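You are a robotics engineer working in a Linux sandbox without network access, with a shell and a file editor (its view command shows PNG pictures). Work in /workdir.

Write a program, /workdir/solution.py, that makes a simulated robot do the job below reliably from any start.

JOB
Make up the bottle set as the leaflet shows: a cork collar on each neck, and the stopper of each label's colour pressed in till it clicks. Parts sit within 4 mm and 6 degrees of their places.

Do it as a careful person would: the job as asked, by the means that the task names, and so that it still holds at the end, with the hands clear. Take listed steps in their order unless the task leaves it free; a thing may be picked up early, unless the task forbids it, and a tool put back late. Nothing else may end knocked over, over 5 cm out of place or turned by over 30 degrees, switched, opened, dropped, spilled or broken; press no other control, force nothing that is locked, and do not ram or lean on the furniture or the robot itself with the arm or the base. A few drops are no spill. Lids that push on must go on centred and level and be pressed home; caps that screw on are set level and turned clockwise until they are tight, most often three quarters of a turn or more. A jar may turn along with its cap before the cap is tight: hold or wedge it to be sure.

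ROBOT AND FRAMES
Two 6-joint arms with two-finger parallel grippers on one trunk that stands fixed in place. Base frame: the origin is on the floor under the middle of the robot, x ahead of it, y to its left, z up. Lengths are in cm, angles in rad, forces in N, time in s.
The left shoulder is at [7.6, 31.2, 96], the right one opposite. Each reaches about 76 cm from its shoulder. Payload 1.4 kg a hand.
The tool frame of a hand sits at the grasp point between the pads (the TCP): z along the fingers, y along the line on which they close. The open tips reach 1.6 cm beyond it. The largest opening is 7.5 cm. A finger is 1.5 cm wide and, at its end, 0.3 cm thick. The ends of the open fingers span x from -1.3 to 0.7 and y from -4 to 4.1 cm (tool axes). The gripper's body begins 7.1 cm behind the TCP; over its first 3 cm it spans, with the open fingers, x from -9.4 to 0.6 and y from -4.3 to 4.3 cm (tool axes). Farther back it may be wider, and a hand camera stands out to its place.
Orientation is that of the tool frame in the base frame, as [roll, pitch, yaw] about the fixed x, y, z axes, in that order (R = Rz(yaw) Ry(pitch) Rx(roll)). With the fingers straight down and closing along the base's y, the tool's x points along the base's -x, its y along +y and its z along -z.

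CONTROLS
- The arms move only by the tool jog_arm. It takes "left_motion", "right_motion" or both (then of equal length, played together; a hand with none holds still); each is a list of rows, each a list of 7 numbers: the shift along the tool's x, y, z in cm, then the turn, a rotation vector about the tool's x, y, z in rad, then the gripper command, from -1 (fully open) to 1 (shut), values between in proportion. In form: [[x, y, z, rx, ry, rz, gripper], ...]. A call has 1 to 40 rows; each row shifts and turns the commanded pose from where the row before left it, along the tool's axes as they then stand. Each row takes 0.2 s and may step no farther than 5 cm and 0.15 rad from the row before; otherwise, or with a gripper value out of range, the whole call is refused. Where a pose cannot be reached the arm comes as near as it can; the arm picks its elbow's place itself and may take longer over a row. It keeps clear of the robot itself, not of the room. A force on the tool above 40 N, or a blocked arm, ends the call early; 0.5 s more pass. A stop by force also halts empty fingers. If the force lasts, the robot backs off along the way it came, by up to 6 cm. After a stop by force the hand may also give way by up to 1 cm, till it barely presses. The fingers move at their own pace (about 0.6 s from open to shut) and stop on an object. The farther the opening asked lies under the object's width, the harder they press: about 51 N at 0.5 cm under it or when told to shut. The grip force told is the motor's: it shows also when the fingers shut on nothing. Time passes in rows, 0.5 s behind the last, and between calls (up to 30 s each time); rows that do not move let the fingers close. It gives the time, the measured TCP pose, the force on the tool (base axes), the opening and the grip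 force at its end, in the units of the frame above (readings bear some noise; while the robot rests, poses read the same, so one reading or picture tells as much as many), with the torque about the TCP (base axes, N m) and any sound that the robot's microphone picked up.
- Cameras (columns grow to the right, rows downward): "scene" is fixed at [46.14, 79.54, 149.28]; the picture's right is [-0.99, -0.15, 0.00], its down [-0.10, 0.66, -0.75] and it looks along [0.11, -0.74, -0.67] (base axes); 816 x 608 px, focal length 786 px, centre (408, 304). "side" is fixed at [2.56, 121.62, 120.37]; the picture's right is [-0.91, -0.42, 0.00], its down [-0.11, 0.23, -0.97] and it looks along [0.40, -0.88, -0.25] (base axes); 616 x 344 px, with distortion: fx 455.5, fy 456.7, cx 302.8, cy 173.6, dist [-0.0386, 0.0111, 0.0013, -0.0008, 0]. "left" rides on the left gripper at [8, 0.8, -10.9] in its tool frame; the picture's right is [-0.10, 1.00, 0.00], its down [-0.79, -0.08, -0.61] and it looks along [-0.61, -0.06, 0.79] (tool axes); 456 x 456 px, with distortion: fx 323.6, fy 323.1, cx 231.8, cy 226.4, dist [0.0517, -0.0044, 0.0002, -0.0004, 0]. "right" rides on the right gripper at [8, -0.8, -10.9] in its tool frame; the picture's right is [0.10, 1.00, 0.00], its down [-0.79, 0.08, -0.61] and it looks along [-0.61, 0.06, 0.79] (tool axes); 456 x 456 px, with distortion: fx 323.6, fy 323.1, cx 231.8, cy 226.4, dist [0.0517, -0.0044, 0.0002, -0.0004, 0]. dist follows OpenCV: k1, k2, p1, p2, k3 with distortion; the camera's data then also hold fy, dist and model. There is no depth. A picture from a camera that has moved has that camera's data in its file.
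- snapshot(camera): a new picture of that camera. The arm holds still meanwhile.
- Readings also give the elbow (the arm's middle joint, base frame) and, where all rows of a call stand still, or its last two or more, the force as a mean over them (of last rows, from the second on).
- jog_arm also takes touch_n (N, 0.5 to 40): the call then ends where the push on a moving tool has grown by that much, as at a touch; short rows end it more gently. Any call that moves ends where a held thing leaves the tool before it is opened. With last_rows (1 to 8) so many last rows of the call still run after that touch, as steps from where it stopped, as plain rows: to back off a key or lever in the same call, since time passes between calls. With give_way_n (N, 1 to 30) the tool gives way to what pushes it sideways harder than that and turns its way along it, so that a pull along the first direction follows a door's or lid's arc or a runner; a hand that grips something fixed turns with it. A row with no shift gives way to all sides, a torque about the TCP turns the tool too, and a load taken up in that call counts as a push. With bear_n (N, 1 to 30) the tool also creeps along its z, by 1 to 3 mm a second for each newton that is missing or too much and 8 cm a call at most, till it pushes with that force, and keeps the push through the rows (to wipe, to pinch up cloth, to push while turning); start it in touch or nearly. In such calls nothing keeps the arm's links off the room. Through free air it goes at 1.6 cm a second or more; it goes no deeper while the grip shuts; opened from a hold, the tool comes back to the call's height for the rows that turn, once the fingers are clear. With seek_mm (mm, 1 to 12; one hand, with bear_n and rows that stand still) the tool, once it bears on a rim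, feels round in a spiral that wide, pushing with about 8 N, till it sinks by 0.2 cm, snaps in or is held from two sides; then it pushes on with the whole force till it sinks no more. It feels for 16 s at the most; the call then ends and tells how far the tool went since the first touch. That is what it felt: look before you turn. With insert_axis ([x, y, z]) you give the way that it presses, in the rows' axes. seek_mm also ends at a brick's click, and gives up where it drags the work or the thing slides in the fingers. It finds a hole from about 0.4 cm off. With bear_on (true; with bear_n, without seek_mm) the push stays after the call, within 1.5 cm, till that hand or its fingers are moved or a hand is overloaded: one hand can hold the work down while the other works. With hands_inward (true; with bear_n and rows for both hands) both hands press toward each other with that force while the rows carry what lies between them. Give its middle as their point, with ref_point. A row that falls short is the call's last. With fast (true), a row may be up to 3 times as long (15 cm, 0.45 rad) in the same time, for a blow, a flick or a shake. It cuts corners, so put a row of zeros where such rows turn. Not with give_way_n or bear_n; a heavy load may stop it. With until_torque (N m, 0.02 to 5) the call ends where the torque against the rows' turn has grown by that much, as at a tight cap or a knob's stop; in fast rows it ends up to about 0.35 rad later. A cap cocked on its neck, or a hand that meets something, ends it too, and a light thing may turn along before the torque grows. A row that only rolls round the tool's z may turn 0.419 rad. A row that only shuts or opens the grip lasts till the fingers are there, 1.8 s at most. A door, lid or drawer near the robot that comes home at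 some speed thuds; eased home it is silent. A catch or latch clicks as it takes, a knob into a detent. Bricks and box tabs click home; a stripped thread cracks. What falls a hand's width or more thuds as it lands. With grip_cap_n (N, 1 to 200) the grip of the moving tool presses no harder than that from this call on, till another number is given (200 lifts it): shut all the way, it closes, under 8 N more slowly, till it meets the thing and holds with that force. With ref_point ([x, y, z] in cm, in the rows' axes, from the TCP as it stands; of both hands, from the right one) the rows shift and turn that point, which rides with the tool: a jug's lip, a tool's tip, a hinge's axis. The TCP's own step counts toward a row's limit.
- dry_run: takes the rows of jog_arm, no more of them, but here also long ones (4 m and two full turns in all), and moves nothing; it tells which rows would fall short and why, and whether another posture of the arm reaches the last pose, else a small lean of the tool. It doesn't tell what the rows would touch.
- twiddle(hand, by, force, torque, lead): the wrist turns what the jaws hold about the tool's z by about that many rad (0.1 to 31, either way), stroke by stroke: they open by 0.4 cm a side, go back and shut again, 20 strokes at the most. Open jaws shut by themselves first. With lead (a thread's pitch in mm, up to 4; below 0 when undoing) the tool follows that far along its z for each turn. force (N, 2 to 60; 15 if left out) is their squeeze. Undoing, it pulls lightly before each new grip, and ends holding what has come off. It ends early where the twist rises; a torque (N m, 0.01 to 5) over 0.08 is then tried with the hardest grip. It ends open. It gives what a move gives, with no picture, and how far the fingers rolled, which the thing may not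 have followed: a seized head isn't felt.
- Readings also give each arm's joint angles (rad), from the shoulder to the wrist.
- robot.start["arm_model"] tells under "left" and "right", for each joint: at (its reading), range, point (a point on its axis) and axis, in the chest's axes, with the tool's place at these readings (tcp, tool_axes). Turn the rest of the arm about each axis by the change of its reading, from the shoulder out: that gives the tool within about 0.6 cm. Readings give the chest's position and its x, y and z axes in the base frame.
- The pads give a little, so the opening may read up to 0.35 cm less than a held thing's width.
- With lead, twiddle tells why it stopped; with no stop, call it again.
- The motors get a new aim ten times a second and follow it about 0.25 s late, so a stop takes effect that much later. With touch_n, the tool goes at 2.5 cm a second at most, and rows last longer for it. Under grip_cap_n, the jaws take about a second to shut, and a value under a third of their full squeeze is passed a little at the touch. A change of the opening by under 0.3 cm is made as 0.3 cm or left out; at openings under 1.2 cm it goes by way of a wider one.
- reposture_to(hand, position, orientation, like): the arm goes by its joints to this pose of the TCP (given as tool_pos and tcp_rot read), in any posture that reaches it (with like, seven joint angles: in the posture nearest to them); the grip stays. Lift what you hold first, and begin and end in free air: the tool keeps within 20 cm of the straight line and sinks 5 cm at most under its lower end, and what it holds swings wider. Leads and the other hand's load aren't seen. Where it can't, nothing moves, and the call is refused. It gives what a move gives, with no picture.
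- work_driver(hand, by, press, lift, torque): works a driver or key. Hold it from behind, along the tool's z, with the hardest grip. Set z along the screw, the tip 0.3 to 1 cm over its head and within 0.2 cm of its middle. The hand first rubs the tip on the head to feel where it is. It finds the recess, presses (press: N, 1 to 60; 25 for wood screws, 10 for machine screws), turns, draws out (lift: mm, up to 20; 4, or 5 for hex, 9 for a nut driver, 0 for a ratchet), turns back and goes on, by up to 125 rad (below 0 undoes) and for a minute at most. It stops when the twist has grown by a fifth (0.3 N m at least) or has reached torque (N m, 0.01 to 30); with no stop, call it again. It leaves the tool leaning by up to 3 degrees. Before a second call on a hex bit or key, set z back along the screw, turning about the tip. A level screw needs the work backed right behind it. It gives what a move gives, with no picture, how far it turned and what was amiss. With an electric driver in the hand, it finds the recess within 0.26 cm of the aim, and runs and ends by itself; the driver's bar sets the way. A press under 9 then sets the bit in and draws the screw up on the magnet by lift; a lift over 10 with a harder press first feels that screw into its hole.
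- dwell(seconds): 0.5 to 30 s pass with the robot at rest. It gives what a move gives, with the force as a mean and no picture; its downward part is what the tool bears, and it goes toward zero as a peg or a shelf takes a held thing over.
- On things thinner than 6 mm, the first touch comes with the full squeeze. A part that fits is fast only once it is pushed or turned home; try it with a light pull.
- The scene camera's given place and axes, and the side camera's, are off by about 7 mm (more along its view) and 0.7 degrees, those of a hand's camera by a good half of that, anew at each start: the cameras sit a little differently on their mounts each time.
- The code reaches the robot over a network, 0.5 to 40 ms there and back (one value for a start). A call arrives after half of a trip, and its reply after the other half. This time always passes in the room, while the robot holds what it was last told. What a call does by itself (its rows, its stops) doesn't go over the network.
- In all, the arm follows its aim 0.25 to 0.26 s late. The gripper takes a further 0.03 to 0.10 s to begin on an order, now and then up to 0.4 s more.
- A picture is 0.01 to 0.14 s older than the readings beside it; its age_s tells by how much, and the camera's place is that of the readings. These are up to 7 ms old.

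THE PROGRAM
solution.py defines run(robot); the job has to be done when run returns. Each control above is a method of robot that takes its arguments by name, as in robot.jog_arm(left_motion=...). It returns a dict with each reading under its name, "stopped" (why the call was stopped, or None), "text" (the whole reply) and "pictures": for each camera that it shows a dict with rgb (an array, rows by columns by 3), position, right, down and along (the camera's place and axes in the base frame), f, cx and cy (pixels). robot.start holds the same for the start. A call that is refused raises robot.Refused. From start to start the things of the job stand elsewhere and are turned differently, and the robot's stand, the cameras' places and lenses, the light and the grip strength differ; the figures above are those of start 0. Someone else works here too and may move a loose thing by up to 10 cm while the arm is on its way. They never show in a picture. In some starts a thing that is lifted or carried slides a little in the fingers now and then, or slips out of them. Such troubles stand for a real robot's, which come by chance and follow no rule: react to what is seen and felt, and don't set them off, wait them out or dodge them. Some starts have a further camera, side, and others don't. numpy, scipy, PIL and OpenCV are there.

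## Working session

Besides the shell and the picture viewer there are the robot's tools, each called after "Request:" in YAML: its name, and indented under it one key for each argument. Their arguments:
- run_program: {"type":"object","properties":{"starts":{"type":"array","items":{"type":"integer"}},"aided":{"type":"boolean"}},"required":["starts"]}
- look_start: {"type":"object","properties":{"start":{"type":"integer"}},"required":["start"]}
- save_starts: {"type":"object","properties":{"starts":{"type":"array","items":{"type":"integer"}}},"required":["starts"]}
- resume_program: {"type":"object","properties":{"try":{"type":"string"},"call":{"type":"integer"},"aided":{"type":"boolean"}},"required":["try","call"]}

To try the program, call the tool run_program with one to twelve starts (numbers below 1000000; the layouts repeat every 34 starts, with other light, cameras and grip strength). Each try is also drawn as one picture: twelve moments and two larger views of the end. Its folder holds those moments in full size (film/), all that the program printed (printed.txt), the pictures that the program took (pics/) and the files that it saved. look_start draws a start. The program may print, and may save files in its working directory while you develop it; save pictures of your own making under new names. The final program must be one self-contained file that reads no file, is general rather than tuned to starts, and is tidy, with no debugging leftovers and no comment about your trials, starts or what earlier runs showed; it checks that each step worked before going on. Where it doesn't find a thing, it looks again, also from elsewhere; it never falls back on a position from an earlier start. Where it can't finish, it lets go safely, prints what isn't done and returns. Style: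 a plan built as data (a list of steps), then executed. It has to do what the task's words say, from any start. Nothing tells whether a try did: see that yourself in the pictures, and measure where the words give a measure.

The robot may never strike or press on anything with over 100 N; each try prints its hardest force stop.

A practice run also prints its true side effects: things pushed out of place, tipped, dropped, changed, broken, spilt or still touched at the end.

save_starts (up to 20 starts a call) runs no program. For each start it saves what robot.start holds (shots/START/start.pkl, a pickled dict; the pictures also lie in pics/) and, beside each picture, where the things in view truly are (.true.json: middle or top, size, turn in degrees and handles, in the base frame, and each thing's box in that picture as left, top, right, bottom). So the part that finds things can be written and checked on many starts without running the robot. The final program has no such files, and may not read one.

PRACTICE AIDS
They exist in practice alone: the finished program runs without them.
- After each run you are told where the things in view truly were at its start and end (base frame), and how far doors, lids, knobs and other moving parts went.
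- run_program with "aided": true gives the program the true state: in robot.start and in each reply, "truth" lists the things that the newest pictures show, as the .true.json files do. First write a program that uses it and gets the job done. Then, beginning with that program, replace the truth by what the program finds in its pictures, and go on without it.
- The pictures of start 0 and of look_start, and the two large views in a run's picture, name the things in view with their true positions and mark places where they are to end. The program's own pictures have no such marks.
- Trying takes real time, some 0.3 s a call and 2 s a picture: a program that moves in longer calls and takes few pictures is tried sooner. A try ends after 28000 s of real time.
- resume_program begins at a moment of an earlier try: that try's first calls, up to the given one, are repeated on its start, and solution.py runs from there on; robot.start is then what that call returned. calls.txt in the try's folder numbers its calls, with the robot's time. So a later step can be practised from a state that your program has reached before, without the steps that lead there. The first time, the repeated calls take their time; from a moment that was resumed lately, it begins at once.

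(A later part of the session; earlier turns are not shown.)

```bash
cd /workdir && ls && cat build.sh && wc -l src/* && cat src/1_geometry.py src/2_shapes.py
```

```text
__pycache__
build.sh
exp
pics
runs
shots
solution.py
src
start0
tmp
#!/bin/bash
cd /workdir; cat src/[0-9]_*.py "$@" > solution.py; python3 -m py_compile solution.py && wc -l solution.py
  135 src/1_geometry.py
  133 src/2_shapes.py
  120 src/3_belief.py
  203 src/4_tracking.py
  119 src/6_arm.py
  138 src/7_planning.py
  848 total
"""Makes up the bottle set: bottles into the stand, a collar on each neck, the stoppers pressed home.

One Gaussian belief holds the errors of both arms and all cameras together with the poses of the
things. Every picture refines it by fitting the outlines of the things to the edges that it shows.
Lengths are in cm, angles in rad, and poses are 4 x 4 matrices.
"""
import itertools
from dataclasses import dataclass, field

import cv2
import numpy as np
from scipy.linalg import block_diag
from scipy.spatial import ConvexHull
from scipy.spatial.transform import Rotation

# ------------------------------------------------------------------ geometry

X, Y, Z = np.eye(3)
TABLE_HEIGHT = 74.0
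SIDES = {"left": 1, "right": -1}
JOINT_LOW = np.array([-2.583, -1.536, 0.035, -1.536, 0.035, -2.059])
JOINT_HIGH = np.array([3.019, 2.059, 3.054, 1.536, 3.107, 2.059])
FINGERS_DOWN = np.diag([-1.0, 1.0, -1.0])
FULL_OPENING = 7.5


class Setback(Exception):
    """A step did not work out; the message says how."""


def turn(vector):
    return cv2.Rodrigues(np.asarray(vector, float))[0]


def turn_vector(rotation):
    return Rotation.from_matrix(rotation).as_rotvec()


def pose(position=(0, 0, 0), rotation=np.eye(3)):
    matrix = np.eye(4)
    matrix[:3, :3], matrix[:3, 3] = rotation, position
    return matrix


def inverse(matrix):
    return pose(-matrix[:3, 3] @ matrix[:3, :3], matrix[:3, :3].T)


def carry(matrix, points):
    return np.asarray(points) @ matrix[:3, :3].T + matrix[:3, 3]


def shifted(matrix, shift):
    return pose(matrix[:3, 3] + shift, matrix[:3, :3])


def length(vectors):
    return np.linalg.norm(vectors, axis=-1)


def unit(vectors):
    return vectors / (length(vectors)[..., None] + 1e-12)


def skew(v):
    return np.array([[0, -v[2], v[1]], [v[2], 0, -v[0]], [-v[1], v[0], 0]])


def twists(point, axes):
    """Motions about the origin for shifts along three axes, then turns about them through a point."""
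    return np.block([[axes, skew(point) @ axes], [np.zeros((3, 3)), axes]])


def twists_at(point, motions):
    """Restates motions about the origin as the shift of a point and the turn about it."""
    return np.vstack([motions[:3] - skew(point) @ motions[3:], motions[3:]])


def tool_rotation(heading, pitch):
    """Fingers down, then raised by the pitch toward the heading."""
    return turn(Z * heading) @ turn(-Y * pitch) @ FINGERS_DOWN


def arm_root(side):
    return np.array([6.0, 30.0 * side, 92.0])


def forward(side, joints):
    """The tool's pose, and a point and the direction of each joint's axis."""
    axes = (-side * Z, Y, Y, Y, side * Z, -side * X)
    links = ((2, 0, 4), (0, 0, 26.4), (24.5, 0, 6), (7.4, 0, 0), (3.5, 0, 0), (13.13, 0, -4.4))
    angles = joints - np.array([0, 0, 1, 0, 1, 0]) * np.pi / 2
    position, rotation, points, directions = arm_root(side), np.eye(3), [], []
    for axis, link, angle in zip(axes, links, angles):
        points.append(position)
        directions.append(rotation @ axis)
        rotation = rotation @ turn(axis * angle)
        position = position + rotation @ link
    return pose(position, rotation @ turn(Y * np.pi / 2)), np.array(points), np.array(directions)


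def backward(side, tool):
    """The joint angles for a tool pose, or None where the arm is too short."""
    wrist = carry(tool, (-4.4, 0, -16.63)) - arm_root(side) - 4 * Z
    swing = np.arctan2(wrist[1], wrist[0])
    local = turn(-Z * swing) @ tool[:3, :3]
    pitch, yaw = np.arctan2(-local[2, 2], local[0, 2]), np.arcsin(np.clip(local[1, 2], -1, 1))
    out, up = np.hypot(*wrist[:2]) - 2 - 7.4 * np.cos(pitch), wrist[2] + 7.4 * np.sin(pitch)
    upper, fore = 26.4, np.hypot(24.5, 6)
    cosine = (out ** 2 + up ** 2 - upper ** 2 - fore ** 2) / (2 * upper * fore)
    if abs(cosine) > 1:
        return None
    bend = np.arccos(cosine)
    shoulder = np.arctan2(out, up) - np.arctan2(fore * np.sin(bend), upper + fore * cosine)
    elbow = bend + np.arctan2(6, 24.5)
    rest = (turn(Y * pitch) @ turn(Z * yaw)).T @ local[:, 1]
    return np.array([-side * swing, shoulder, elbow, pitch - shoulder - elbow + np.pi / 2,
                     np.pi / 2 + side * yaw, -side * np.arctan2(rest[2], rest[1])])


def joint_margin(joints):
    return min((joints - JOINT_LOW).min(), (JOINT_HIGH - joints).min())


def gravity_torques(tool, points, directions):
    """Rough torques (N m) of the links' weights about the joints."""
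    masses = ((points[1:3].mean(0), 1.4), (points[2:4].mean(0), 1.0), (points[4], 0.45),
              (points[5], 0.4), (carry(tool, (-4, 0, -9)), 0.7))
    torques = np.zeros(6)
    for last, (centre, mass) in enumerate(masses, 2):
        lever = centre - points[:last]
        torques[:last] += 0.0981 * mass * (lever[:, 0] * directions[:last, 1] - lever[:, 1] * directions[:last, 0])
    return torques


# ------------------------------------------------------------------ shapes

@dataclass
class Tube:
    """A cylinder about the z axis, with or without a bore."""
    radius: float
    low: float
    high: float
    bore: float = 0.0

    def depth(self, origins, rays, grow):
        """How far each ray runs inside."""
        def wall(radius):
            square = (rays[:, :2] ** 2).sum(1) + 1e-12
            middle = -(origins[:, :2] * rays[:, :2]).sum(1) / square
            half = np.sqrt(np.maximum(middle ** 2 - ((origins[:, :2] ** 2).sum(1) - radius ** 2) / square, 0))
            return middle - half, middle + half

        low, high = (self.low - grow - origins[:, 2]) / rays[:, 2], (self.high + grow - origins[:, 2]) / rays[:, 2]
        enter, leave = wall(self.radius + grow)
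        enter = np.maximum(np.maximum(enter, np.minimum(low, high)), 0)
        leave = np.minimum(leave, np.maximum(low, high))
        if not self.bore:
            return leave - enter
        bore_enter, bore_leave = wall(self.bore - grow)
        return leave - enter - np.maximum(np.minimum(leave, bore_leave) - np.maximum(enter, bore_enter), 0)

    def distance(self, points):
        out = np.hypot(points[..., 0], points[..., 1]) - self.radius
        up = np.maximum(self.low - points[..., 2], points[..., 2] - self.high)
        return np.hypot(np.maximum(out, 0), np.maximum(up, 0)) + np.minimum(np.maximum(out, up), 0)


class Hull:
    """The convex body around some corners."""

    def __init__(self, corners):
        self.planes = np.unique(ConvexHull(np.array(list(corners), float)).equations.round(6), axis=0)

    def depth(self, origins, rays, grow):
        """How far each ray runs inside."""
        slope = rays @ self.planes[:, :3].T + 1e-12
        hits = (grow - self.planes[:, 3] - origins @ self.planes[:, :3].T) / slope
        return np.where(slope > 0, hits, np.inf).min(1) - np.where(slope < 0, hits, 0).max(1).clip(0)

    def distance(self, points):
        return (points @ self.planes[:, :3].T + self.planes[:, 3]).max(-1)


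def ring(radius, height, centre=0.0, count=36):
    """Points on a level circle, and the steps from each to the next."""
    angles = np.arange(count) * 2 * np.pi / count
    spokes = radius * np.c_[np.cos(angles), np.sin(angles), np.zeros(count)]
    return spokes + (centre, 0, height), np.cross(Z, spokes) * 2 * np.pi / count


def line(start, end, spacing=0.7):
    """Points on a straight line, and the steps from each to the next."""
    span = np.subtract(end, start)
    count = max(1, round(length(span) / spacing))
    return start + np.outer(np.arange(count) + 0.5, span / count), np.tile(span / count, (count, 1))


@dataclass
class Shape:
    """What a thing fills, and the edges that it shows; walls are the flanks of its round parts."""
    name: str
    solids: list
    edges: list
    walls: list = field(default_factory=list)
    radius: float = 0.0
    height: float = 0.0

    def outline(self, eye):
        pieces = list(self.edges)
        for (radius, low, high), sign in itertools.product(self.walls, (1, -1)):
            angle = np.arctan2(eye[1], eye[0]) + sign * np.arccos(radius / max(radius, np.hypot(*eye[:2])))
            flank = radius * np.array([np.cos(angle), np.sin(angle), 0])
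            pieces.append(line(flank + Z * low, flank + Z * high, 0.3))
        return tuple(np.vstack(part) for part in zip(*pieces))

    def hides(self, points, eye, grow=0.0):
        rays = unit(eye - points) + 1e-9
        return np.any([solid.depth(points, rays, grow) > 0.15 for solid in self.solids], 0)

    def distance(self, points):
        return np.min([solid.distance(points) for solid in self.solids], 0)


def board(name, size, holes, hole_radius):
    """A block with a row of holes along its x axis."""
    x, y, top = size[0] / 2, size[1] / 2, size[2]
    edges = [ring(hole_radius, top, centre) for centre in holes]
    for sign, z in itertools.product((1, -1), (0.05, top)):
        edges += [line((0.3 - x, sign * y, z), (x - 0.3, sign * y, z)), line((sign * x, 0.3 - y, z), (sign * x, y - 0.3, z))]
    return Shape(name, [Hull(itertools.product((-x, x), (-y, y), (0, top)))], edges, radius=np.hypot(x, y), height=top)


def gripper(opening):
    """The hand in the tool's frame; its edges are those that its own camera sees of the fingers."""
    half = opening / 2
    solids, edges = [Hull(itertools.product((-9.4, 0.7), (-8, 8), (-10, -6.2)))], []
    for sign in (1, -1):
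        def finger(*corners):
            return [(x, sign * (half + y), z) for x, y, z in corners]

        tip = finger((0.7, 0, 1.3), (0.7, 0.25, 1.3), (-0.5, 0, 1.6), (-0.5, 0.25, 1.6))
        waist = finger((0.7, 0, -1.3), (0.7, 0.66, -1.3), (-2.7, 0, -1.3), (-2.7, 0.5, -1.3))
        root = finger((0.7, 0, -7.1), (0.7, 3.1, -7.1), (-7, 0, -7.1), (-7, 2, -7.1))
        solids += [Hull(tip + waist), Hull(waist + root)]
        inner = finger((-0.984, 0, 1), (-1.846, 0, 0), (-3.663, 0, -3), (-4.453, 0, -4))
        outer = finger((0.7, 0.253, 1), (0.7, 0.66, -1.3), (0.7, 2.211, -5))
        edges += [line(a, b, 0.25) for edge in (inner, outer) for a, b in itertools.pairwise(edge)]
    return Shape("gripper", solids, edges)


HOLES = (-11.4, -3.8, 3.8, 11.4)
STAND = board("stand", (31.0, 7.6, 3.0), HOLES, 2.15)
HOLDER = board("holder", (24.4, 4.8, 2.4), (-9.3, -3.1, 3.1, 9.3), 1.0)
LEAFLET = Shape("leaflet", [Hull((x, y, z) for x in (-21, 21) for y, z in ((0, 0), (19.3, 0), (15.1, 26.5)))],
                [line((-21, 0, 0), (21, 0, 0), 1.5), line((-21, 15.1, 26.5), (21, 15.1, 26.5), 1.5),
                 line((-21, 0, 0), (-21, 15.1, 26.5), 1.5), line((21, 0, 0), (21, 15.1, 26.5), 1.5)], radius=29.0, height=26.5)
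TRUNK = Shape("trunk", [Hull(itertools.product((-5, 17), (-43, 43), (80, 86.3))), Tube(4.0, 86, 160)], [], radius=50.0)
BOTTLE = Shape("bottle", [Tube(2.05, 0, 7.8), Tube(1.17, 7.8, 11.15)],
               [ring(2.06, 0.28), ring(2.1, 3.0), ring(2.1, 6.6), ring(1.23, 11.2)],
               [(2.08, 0.5, 2.8), (2.1, 3.2, 6.4), (2.06, 6.8, 7.4), (1.22, 8.4, 11.0)], radius=2.1, height=11.2)
COLLAR = Shape("collar", [Tube(2.0, 0, 1.23, bore=1.35)], [ring(2.02, 0.07), ring(2.01, 1.23), ring(1.34, 1.25)],
               [(2.04, 0.2, 1.1)], radius=2.05, height=1.3)
STOPPER = Shape("stopper", [Tube(0.85, 0, 2.0), Tube(1.48, 2.0, 3.33)],
                [ring(0.87, 0.12, count=24), ring(1.48, 1.9), ring(1.48, 3.38)],
                [(0.91, 0.3, 1.8), (1.53, 2.15, 3.15)], radius=1.55, height=3.4)
```

```bash
cd /workdir && cat src/3_belief.py src/4_tracking.py
```

```text
# ------------------------------------------------------------------ belief

class Belief:
    """A joint Gaussian over everything uncertain, handed out in blocks."""

    def __init__(self):
        self.mean, self.cov = np.zeros(0), np.zeros((0, 0))

    def claim(self, sigma, mean=0.0):
        block = slice(len(self.mean), len(self.mean) + len(sigma))
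        self.mean = np.r_[self.mean, np.zeros(len(sigma)) + mean]
        self.cov = block_diag(self.cov, np.diag(np.square(sigma)))
        return block

    def reset(self, block, sigma):
        self.mean[block] = 0
        self.cov[block, :] = self.cov[:, block] = 0
        self.loosen(block, sigma)

    def loosen(self, block, sigma):
        """Adds doubt: sigma is one figure for each number, or a matrix with a column for each cause."""
        causes = np.diag(sigma) if np.ndim(sigma) == 1 else sigma
        self.cov[block, block] += causes @ causes.T


class Frame:
    """An uncertain pose that rides on a parent frame, or stands in the room."""

    def __init__(self, belief, parent=None, home=np.eye(4), sigma=np.zeros(6)):
        self.belief, self.parent, self.home = belief, parent, home
        self.block = belief.claim(sigma)

    def attach(self, parent, home, sigma):
        self.parent, self.home = parent, home
        self.belief.reset(self.block, sigma)

    def local(self):
        error = self.belief.mean[self.block]
        return pose(self.home[:3, 3] + error[:3], turn(error[3:]) @ self.home[:3, :3])

    def pose(self):
        return self.parent.pose() @ self.local() if self.parent else self.local()

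    def position(self):
        return self.pose()[:3, 3]

    def motions(self):
        """How the frame moves with each number of the belief."""
        motions = self.parent.motions() if self.parent else np.zeros((6, len(self.belief.mean)))
        motions[:, self.block] += twists(self.position(), self.parent.pose()[:3, :3] if self.parent else np.eye(3))
        return motions


class Thing(Frame):
    """A thing on the table, in a hand or on another thing."""

    def __init__(self, belief, shape, colour=""):
        super().__init__(belief)
        self.shape, self.colour = shape, colour
        self.name = f"{colour} {shape.name}".strip()
        self.found = False


class Linkage:
    """Where an arm's tool truly is, given what its motors read.

    The errors are those of the arm's root, and for each joint an offset, a yield under the arm's
    weight, play toward the side that it is pushed to, and a remainder that is new after each move.
    """
    ROOT = (0, 0, 0, 0, -0.0165, 0), (1.3, 0.35, 0.2, 0.004, 0.006, 0.005)
    OFFSET = (0.004, 0.003, 0.002, 0, 0, 0), (0.006, 0.005, 0.005, 0.05, 0.03, 0.05)
    YIELD = (0, 0.0008, 0.0004, 0.0045, 0.016, 0), (0, 0.0003, 0.0006, 0.002, 0.007, 0.004)
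    PLAY = (-0.0029, -0.00065, -0.0003, -0.0005, -0.0014, -0.0009), (0.0008,) * 6
    REMAINDER = (0.0008, 0.0007, 0.0008, 0.0012, 0.0012, 0.0012)

    def __init__(self, belief, side):
        self.belief, self.side = belief, side
        self.root = Frame(belief, None, pose(arm_root(side), turn(self.ROOT[0][3:])), self.ROOT[1])
        self.terms = [belief.claim(sigma, mean) for mean, sigma in (self.OFFSET, self.YIELD, self.PLAY)]
        self.terms.append(belief.claim(self.REMAINDER))
        self.joints = self.factors = None

    def observe(self, joints, pushed):
        if self.joints is not None and np.abs(joints - self.joints).max() > 0.001:
            self.belief.reset(self.terms[-1], self.REMAINDER)
        self.joints, self.factors = joints, self.factors_at(joints, pushed)

    def factors_at(self, joints, pushed):
        return 1.0, gravity_torques(*forward(self.side, joints)), pushed, 1.0

    def errors(self, factors):
        return sum(self.belief.mean[term] * factor for term, factor in zip(self.terms, factors))

    def mounting(self):
        return self.root.pose() @ pose(-arm_root(self.side))

    def pose(self):
        return self.mounting() @ forward(self.side, self.joints + self.errors(self.factors))[0]

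    def joint_motions(self):
        _, points, directions = forward(self.side, self.joints + self.errors(self.factors))
        mounting = self.mounting()
        directions = directions @ mounting[:3, :3].T
        return np.vstack([np.cross(carry(mounting, points), directions).T, directions.T])

    def motions(self):
        motions, by_joint = self.root.motions(), self.joint_motions()
        for term, factor in zip(self.terms, self.factors):
            motions[:, term] += by_joint * factor
        return motions

    def solve(self, tool, pushed=None):
        """What the motors must read for the tool to be there; rough unless the joints' push is given."""
        joints = backward(self.side, inverse(self.mounting()) @ tool)
        if joints is None:
            return None
        readings = joints - self.errors((*self.factors[:2], 0, 0))
        return readings if pushed is None else joints - self.errors(self.factors_at(readings, pushed)[:3])


# ------------------------------------------------------------------ pictures

class Picture:
    """One picture, with the lens that took it and the uncertain frame of its camera."""

    def __init__(self, data, camera):
        self.camera, self.rgb = camera, np.asarray(data["rgb"])
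        self.size = np.array(self.rgb.shape[1::-1])
        self.focal = np.array([data["f"], data.get("fy", data["f"])])
        self.centre = np.array([data["cx"], data["cy"]]) - 0.5
        self.distortion = data.get("dist", (0.0, 0.0))[:2]
        self.smooth = cv2.GaussianBlur(self.rgb.astype(np.float32), (0, 0), 0.6)
        self.ridges = None

    def pixels(self, local):
        """Projects points that are given in the camera's frame."""
        flat = local[..., :2] / np.maximum(local[..., 2:], 0.5)
        square = np.minimum((flat ** 2).sum(-1, keepdims=True), 2)
        return flat * (1 + square * (self.distortion[0] + square * self.distortion[1])) * self.focal + self.centre

    def project(self, points):
        return self.pixels(carry(inverse(self.camera.pose()), points))

    def slopes(self, points):
        """Pixels of the points, and how they change as the points shift."""
        pixels = self.project(points + np.vstack([np.zeros(3), 1e-3 * np.eye(3)])[:, None])
        return pixels[0], np.moveaxis(pixels[1:] - pixels[0], 0, -1) / 1e-3

    def covers(self, points, border=5):
        local = carry(inverse(self.camera.pose()), points)
        pixels = self.pixels(local)
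        return (local[..., 2] > 3) & ((pixels > border) & (pixels < self.size - 1 - border)).all(-1)

    def sample(self, pixels, image=None, method=cv2.INTER_LINEAR):
        image = self.smooth if image is None else image
        flat = pixels.reshape(-1, 2).astype(np.float32)
        grid = np.resize(flat, (len(flat) // 4096 + 1, min(len(flat), 4096), 2))
        values = cv2.remap(image, grid, None, method, borderMode=cv2.BORDER_REPLICATE)
        return values.reshape(-1, *image.shape[2:])[:len(flat)].reshape(*pixels.shape[:-1], *image.shape[2:])

    def nearest_edges(self, pixels, along, radius):
        """Offset and contrast of the likeliest edge across each piece of outline."""
        steps = np.arange(-radius - 1, radius + 1.01, 0.5)
        across = pixels[:, None] + (along[:, ::-1] * (-1, 1))[:, None] * steps[:, None]
        strips = [self.sample(across + k * along[:, None], method=cv2.INTER_CUBIC) for k in (-1.2, 0, 1.2)]
        profile = sum(strips) / 3
        slope = length(profile[:, 2:] - profile[:, :-2])
        skewed = length(strips[2] - strips[0])[:, 1:-1] / 2.4
        contrast = np.maximum(slope - 1.5 * skewed, 0) / (profile[:, 1:-1].mean(2) + 25)
        peaks = (slope[:, 1:-1] >= slope[:, 2:]) & (slope[:, 1:-1] > slope[:, :-2])
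        merit = peaks * np.sqrt(contrast[:, 1:-1]) * np.exp(-0.5 * (steps[2:-2] / (0.7 * radius)) ** 2)
        rows, best = np.arange(len(pixels)), merit.argmax(1) + 1
        before, peak, after = (slope[rows, best + k] for k in (-1, 0, 1))
        seen = merit.max(1) > 0
        offset = steps[best + 1] + 0.25 * (before - after) / np.minimum(before - 2 * peak + after, -1e-6)
        return np.where(seen, offset, 0), contrast[rows, best] * seen

    def edge_scores(self, pixels, along):
        """How well an edge of the right direction runs within a pixel or two of each place."""
        if self.ridges is None:
            tone = np.log(self.smooth + 25)
            dx, dy = cv2.Sobel(tone, cv2.CV_32F, 1, 0) / 8, cv2.Sobel(tone, cv2.CV_32F, 0, 1) / 8
            xx, xy, yy = (cv2.GaussianBlur((a * b).sum(2), (0, 0), 0.8) for a, b in ((dx, dx), (dx, dy), (dy, dy)))
            angles = (np.arange(8) * np.pi / 8).astype(np.float32)
            slopes = [np.sqrt(np.abs(xx * s * s - 2 * xy * s * c + yy * c * c)) for s, c in zip(np.sin(angles), np.cos(angles))]
            self.ridges = np.zeros((8, *xx.shape), np.float32)
            for k in range(8):
                edge = np.maximum(slopes[k] - 1.5 * slopes[k - 4], 0)
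                edge /= edge + 0.06
                self.ridges[k] = cv2.GaussianBlur(cv2.dilate(edge, np.ones((3, 3))), (0, 0), 1.0) - cv2.blur(edge, (21, 21))
        direction = np.rint(np.arctan2(along[..., 1], along[..., 0]) * 8 / np.pi).astype(int) % 8
        spot = np.rint(pixels).astype(int).clip(0, self.size - 1)
        return self.ridges[direction, spot[..., 1], spot[..., 0]]


def hidden(points, eye, blockers, owner=None):
    """Which points lie behind a blocker as seen from the eye."""
    covered = np.zeros(len(points), bool)
    for blocker in blockers:
        back = inverse(blocker.pose())
        covered |= blocker.shape.hides(carry(back, points), carry(back, eye), 0.0 if blocker is owner else 0.2)
    return covered


class Trace:
    """The part of a thing's outline that a picture should show, and how it lies to the picture's edges."""

    def __init__(self, picture, thing, blockers):
        self.picture, self.thing = picture, thing
        place, eye = thing.pose(), picture.camera.position()
        own_eye = carry(inverse(place), eye)
        points, steps = thing.shape.outline(own_eye)
        facing = ~thing.shape.hides(points, own_eye) if thing in blockers else np.ones(len(points), bool)
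        shown = facing & picture.covers(carry(place, points))
        if shown.any():
            shown[shown] = ~hidden(carry(place, points[shown]), eye, [b for b in blockers if b is not thing])
        self.points, self.steps, self.share = points[shown], steps[shown], shown.sum() / facing.sum()
        self.support = 0.0

    def aim(self):
        """Projects the outline as now believed; the slopes are for a motion of the thing against the camera."""
        place = self.thing.pose()
        arms = self.points @ place[:3, :3].T
        self.pixels, slopes = self.picture.slopes(arms + place[:3, 3])
        along = np.einsum("nij,nj->ni", slopes, self.steps @ place[:3, :3].T)
        self.along, self.weights = unit(along), np.minimum(length(along) / 4, 1)
        self.slopes = np.concatenate([slopes, np.cross(arms[:, None], slopes)], 2)
        self.motions = twists_at(place[:3, 3], self.thing.motions() - self.picture.camera.motions())

    def measure(self, radius):
        self.aim()
        self.offsets, contrast = self.picture.nearest_edges(self.pixels, self.along, radius)
        self.sharpness = np.clip(contrast / 0.08, 0, 1) ** 2
        self.across = np.einsum("ni,nij->nj", self.along[:, ::-1] * (-1, 1), self.slopes)
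        agreement = self.sharpness / (1 + (self.offsets / 0.9) ** 4)
        self.support = agreement @ self.weights / (self.weights.sum() + 2)
        return self.support


def fit(belief, traces, prior, radii):
    """Moves the mean till the outlines lie on the edges; returns the drop in covariance and the strain on the prior."""
    scatter = np.diag(np.tile([0.015] * 3 + [0.002] * 3, len(traces)) ** 2)
    for radius in radii:
        for trace in traces:
            trace.measure(radius)
        motions = np.vstack([trace.motions for trace in traces])
        cross = belief.cov @ motions.T
        spread, start = motions @ cross + scatter, motions @ (prior - belief.mean)
        moves = np.zeros(len(start))
        for _ in range(5):
            blocks, pulls = [], []
            for trace, move in zip(traces, moves.reshape(-1, 6)):
                misfit = (trace.offsets - trace.across @ move) / (0.3 * radius)
                weighted = trace.across.T * (trace.weights * trace.sharpness / (1 + misfit ** 2) / (0.3 * radius) ** 2)
                blocks.append(weighted @ trace.across)
                pulls.append(weighted @ trace.offsets)
            information = block_diag(*blocks)
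            blend = np.linalg.inv(np.eye(len(start)) + information @ spread)
            pull = blend @ (np.concatenate(pulls) - information @ start)
            moves = start + spread @ pull
        belief.mean = prior + cross @ pull
    drop = cross @ blend @ information @ cross.T
    return (drop + drop.T) / 2, pull @ spread @ pull


def likely_means(belief, traces, count=3):
    """Tries the belief's widest doubts on a grid; returns the means that put the outlines best on edges."""
    for trace in traces:
        trace.aim()
    values, vectors = np.linalg.eigh(belief.cov)
    root = vectors * np.sqrt(values.clip(0))
    pick = slice(None, None, 1 + sum(len(trace.points) for trace in traces) // 250)
    slopes = np.vstack([trace.slopes[pick] @ (trace.motions @ root) for trace in traces])
    pixels, along, weights = (np.concatenate([getattr(trace, name)[pick] for trace in traces])
                              for name in ("pixels", "along", "weights"))
    flat = slopes.reshape(-1, len(root))
    values, vectors = np.linalg.eigh(flat.T @ flat / len(pixels))
    widths, modes = np.sqrt(values[:-4:-1].clip(1e-6)), vectors[:, :-4:-1]
    reach = np.minimum(3 * widths / 2.5, 24).astype(int)
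    axes = [np.linspace(-3, 3, 2 * steps + 1) * (steps > 0) for steps in reach]
    grid = np.stack(np.meshgrid(*axes), -1).reshape(-1, 3)
    grid = grid[length(grid) <= 3.05]
    flow = (slopes @ modes).astype(np.float32)
    scores = np.concatenate([traces[0].picture.edge_scores(pixels + np.einsum("gk,nik->gni", part, flow), along) @ weights
                             for part in np.array_split(grid, 1 + len(grid) // 4000)])
    scores = scores / weights.sum() - 0.003 * length(grid) ** 2
    means = []
    while len(means) < count and np.isfinite(scores.max()):
        best = grid[scores.argmax()]
        means.append(belief.mean + root @ modes @ best)
        scores[length((grid - best) * widths) < 6] = -np.inf
    return means


def track(picture, things, blockers, least=0.4):
    """Updates the belief with the things that the picture bears out; returns the traces of all in view."""
    belief = picture.camera.belief

    def traces_of(chosen):
        return [trace for trace in (Trace(picture, thing, blockers) for thing in chosen) if len(trace.points) >= 12]

    prior, traces = belief.mean.copy(), traces_of(things)
    best, best_merit = prior, -np.inf
    for mean in likely_means(belief, traces) if traces else []:
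        belief.mean = mean
        traces = traces_of(things)
        if traces:
            strain = fit(belief, traces, prior, (5, 3, 2))[1]
            merit = sum((trace.measure(2) - 0.2) * trace.weights.sum() for trace in traces) - 0.2 * strain
            if merit > best_merit:
                best, best_merit = belief.mean, merit
    belief.mean = best
    traces = traces_of(things)
    borne_out = [trace for trace in traces if trace.measure(2) > least]
    if borne_out:
        belief.cov = belief.cov - fit(belief, borne_out, prior, (2, 2))[0]
    else:
        belief.mean = prior
    for trace in traces:
        trace.measure(2)
    return {trace.thing: trace for trace in traces}
```

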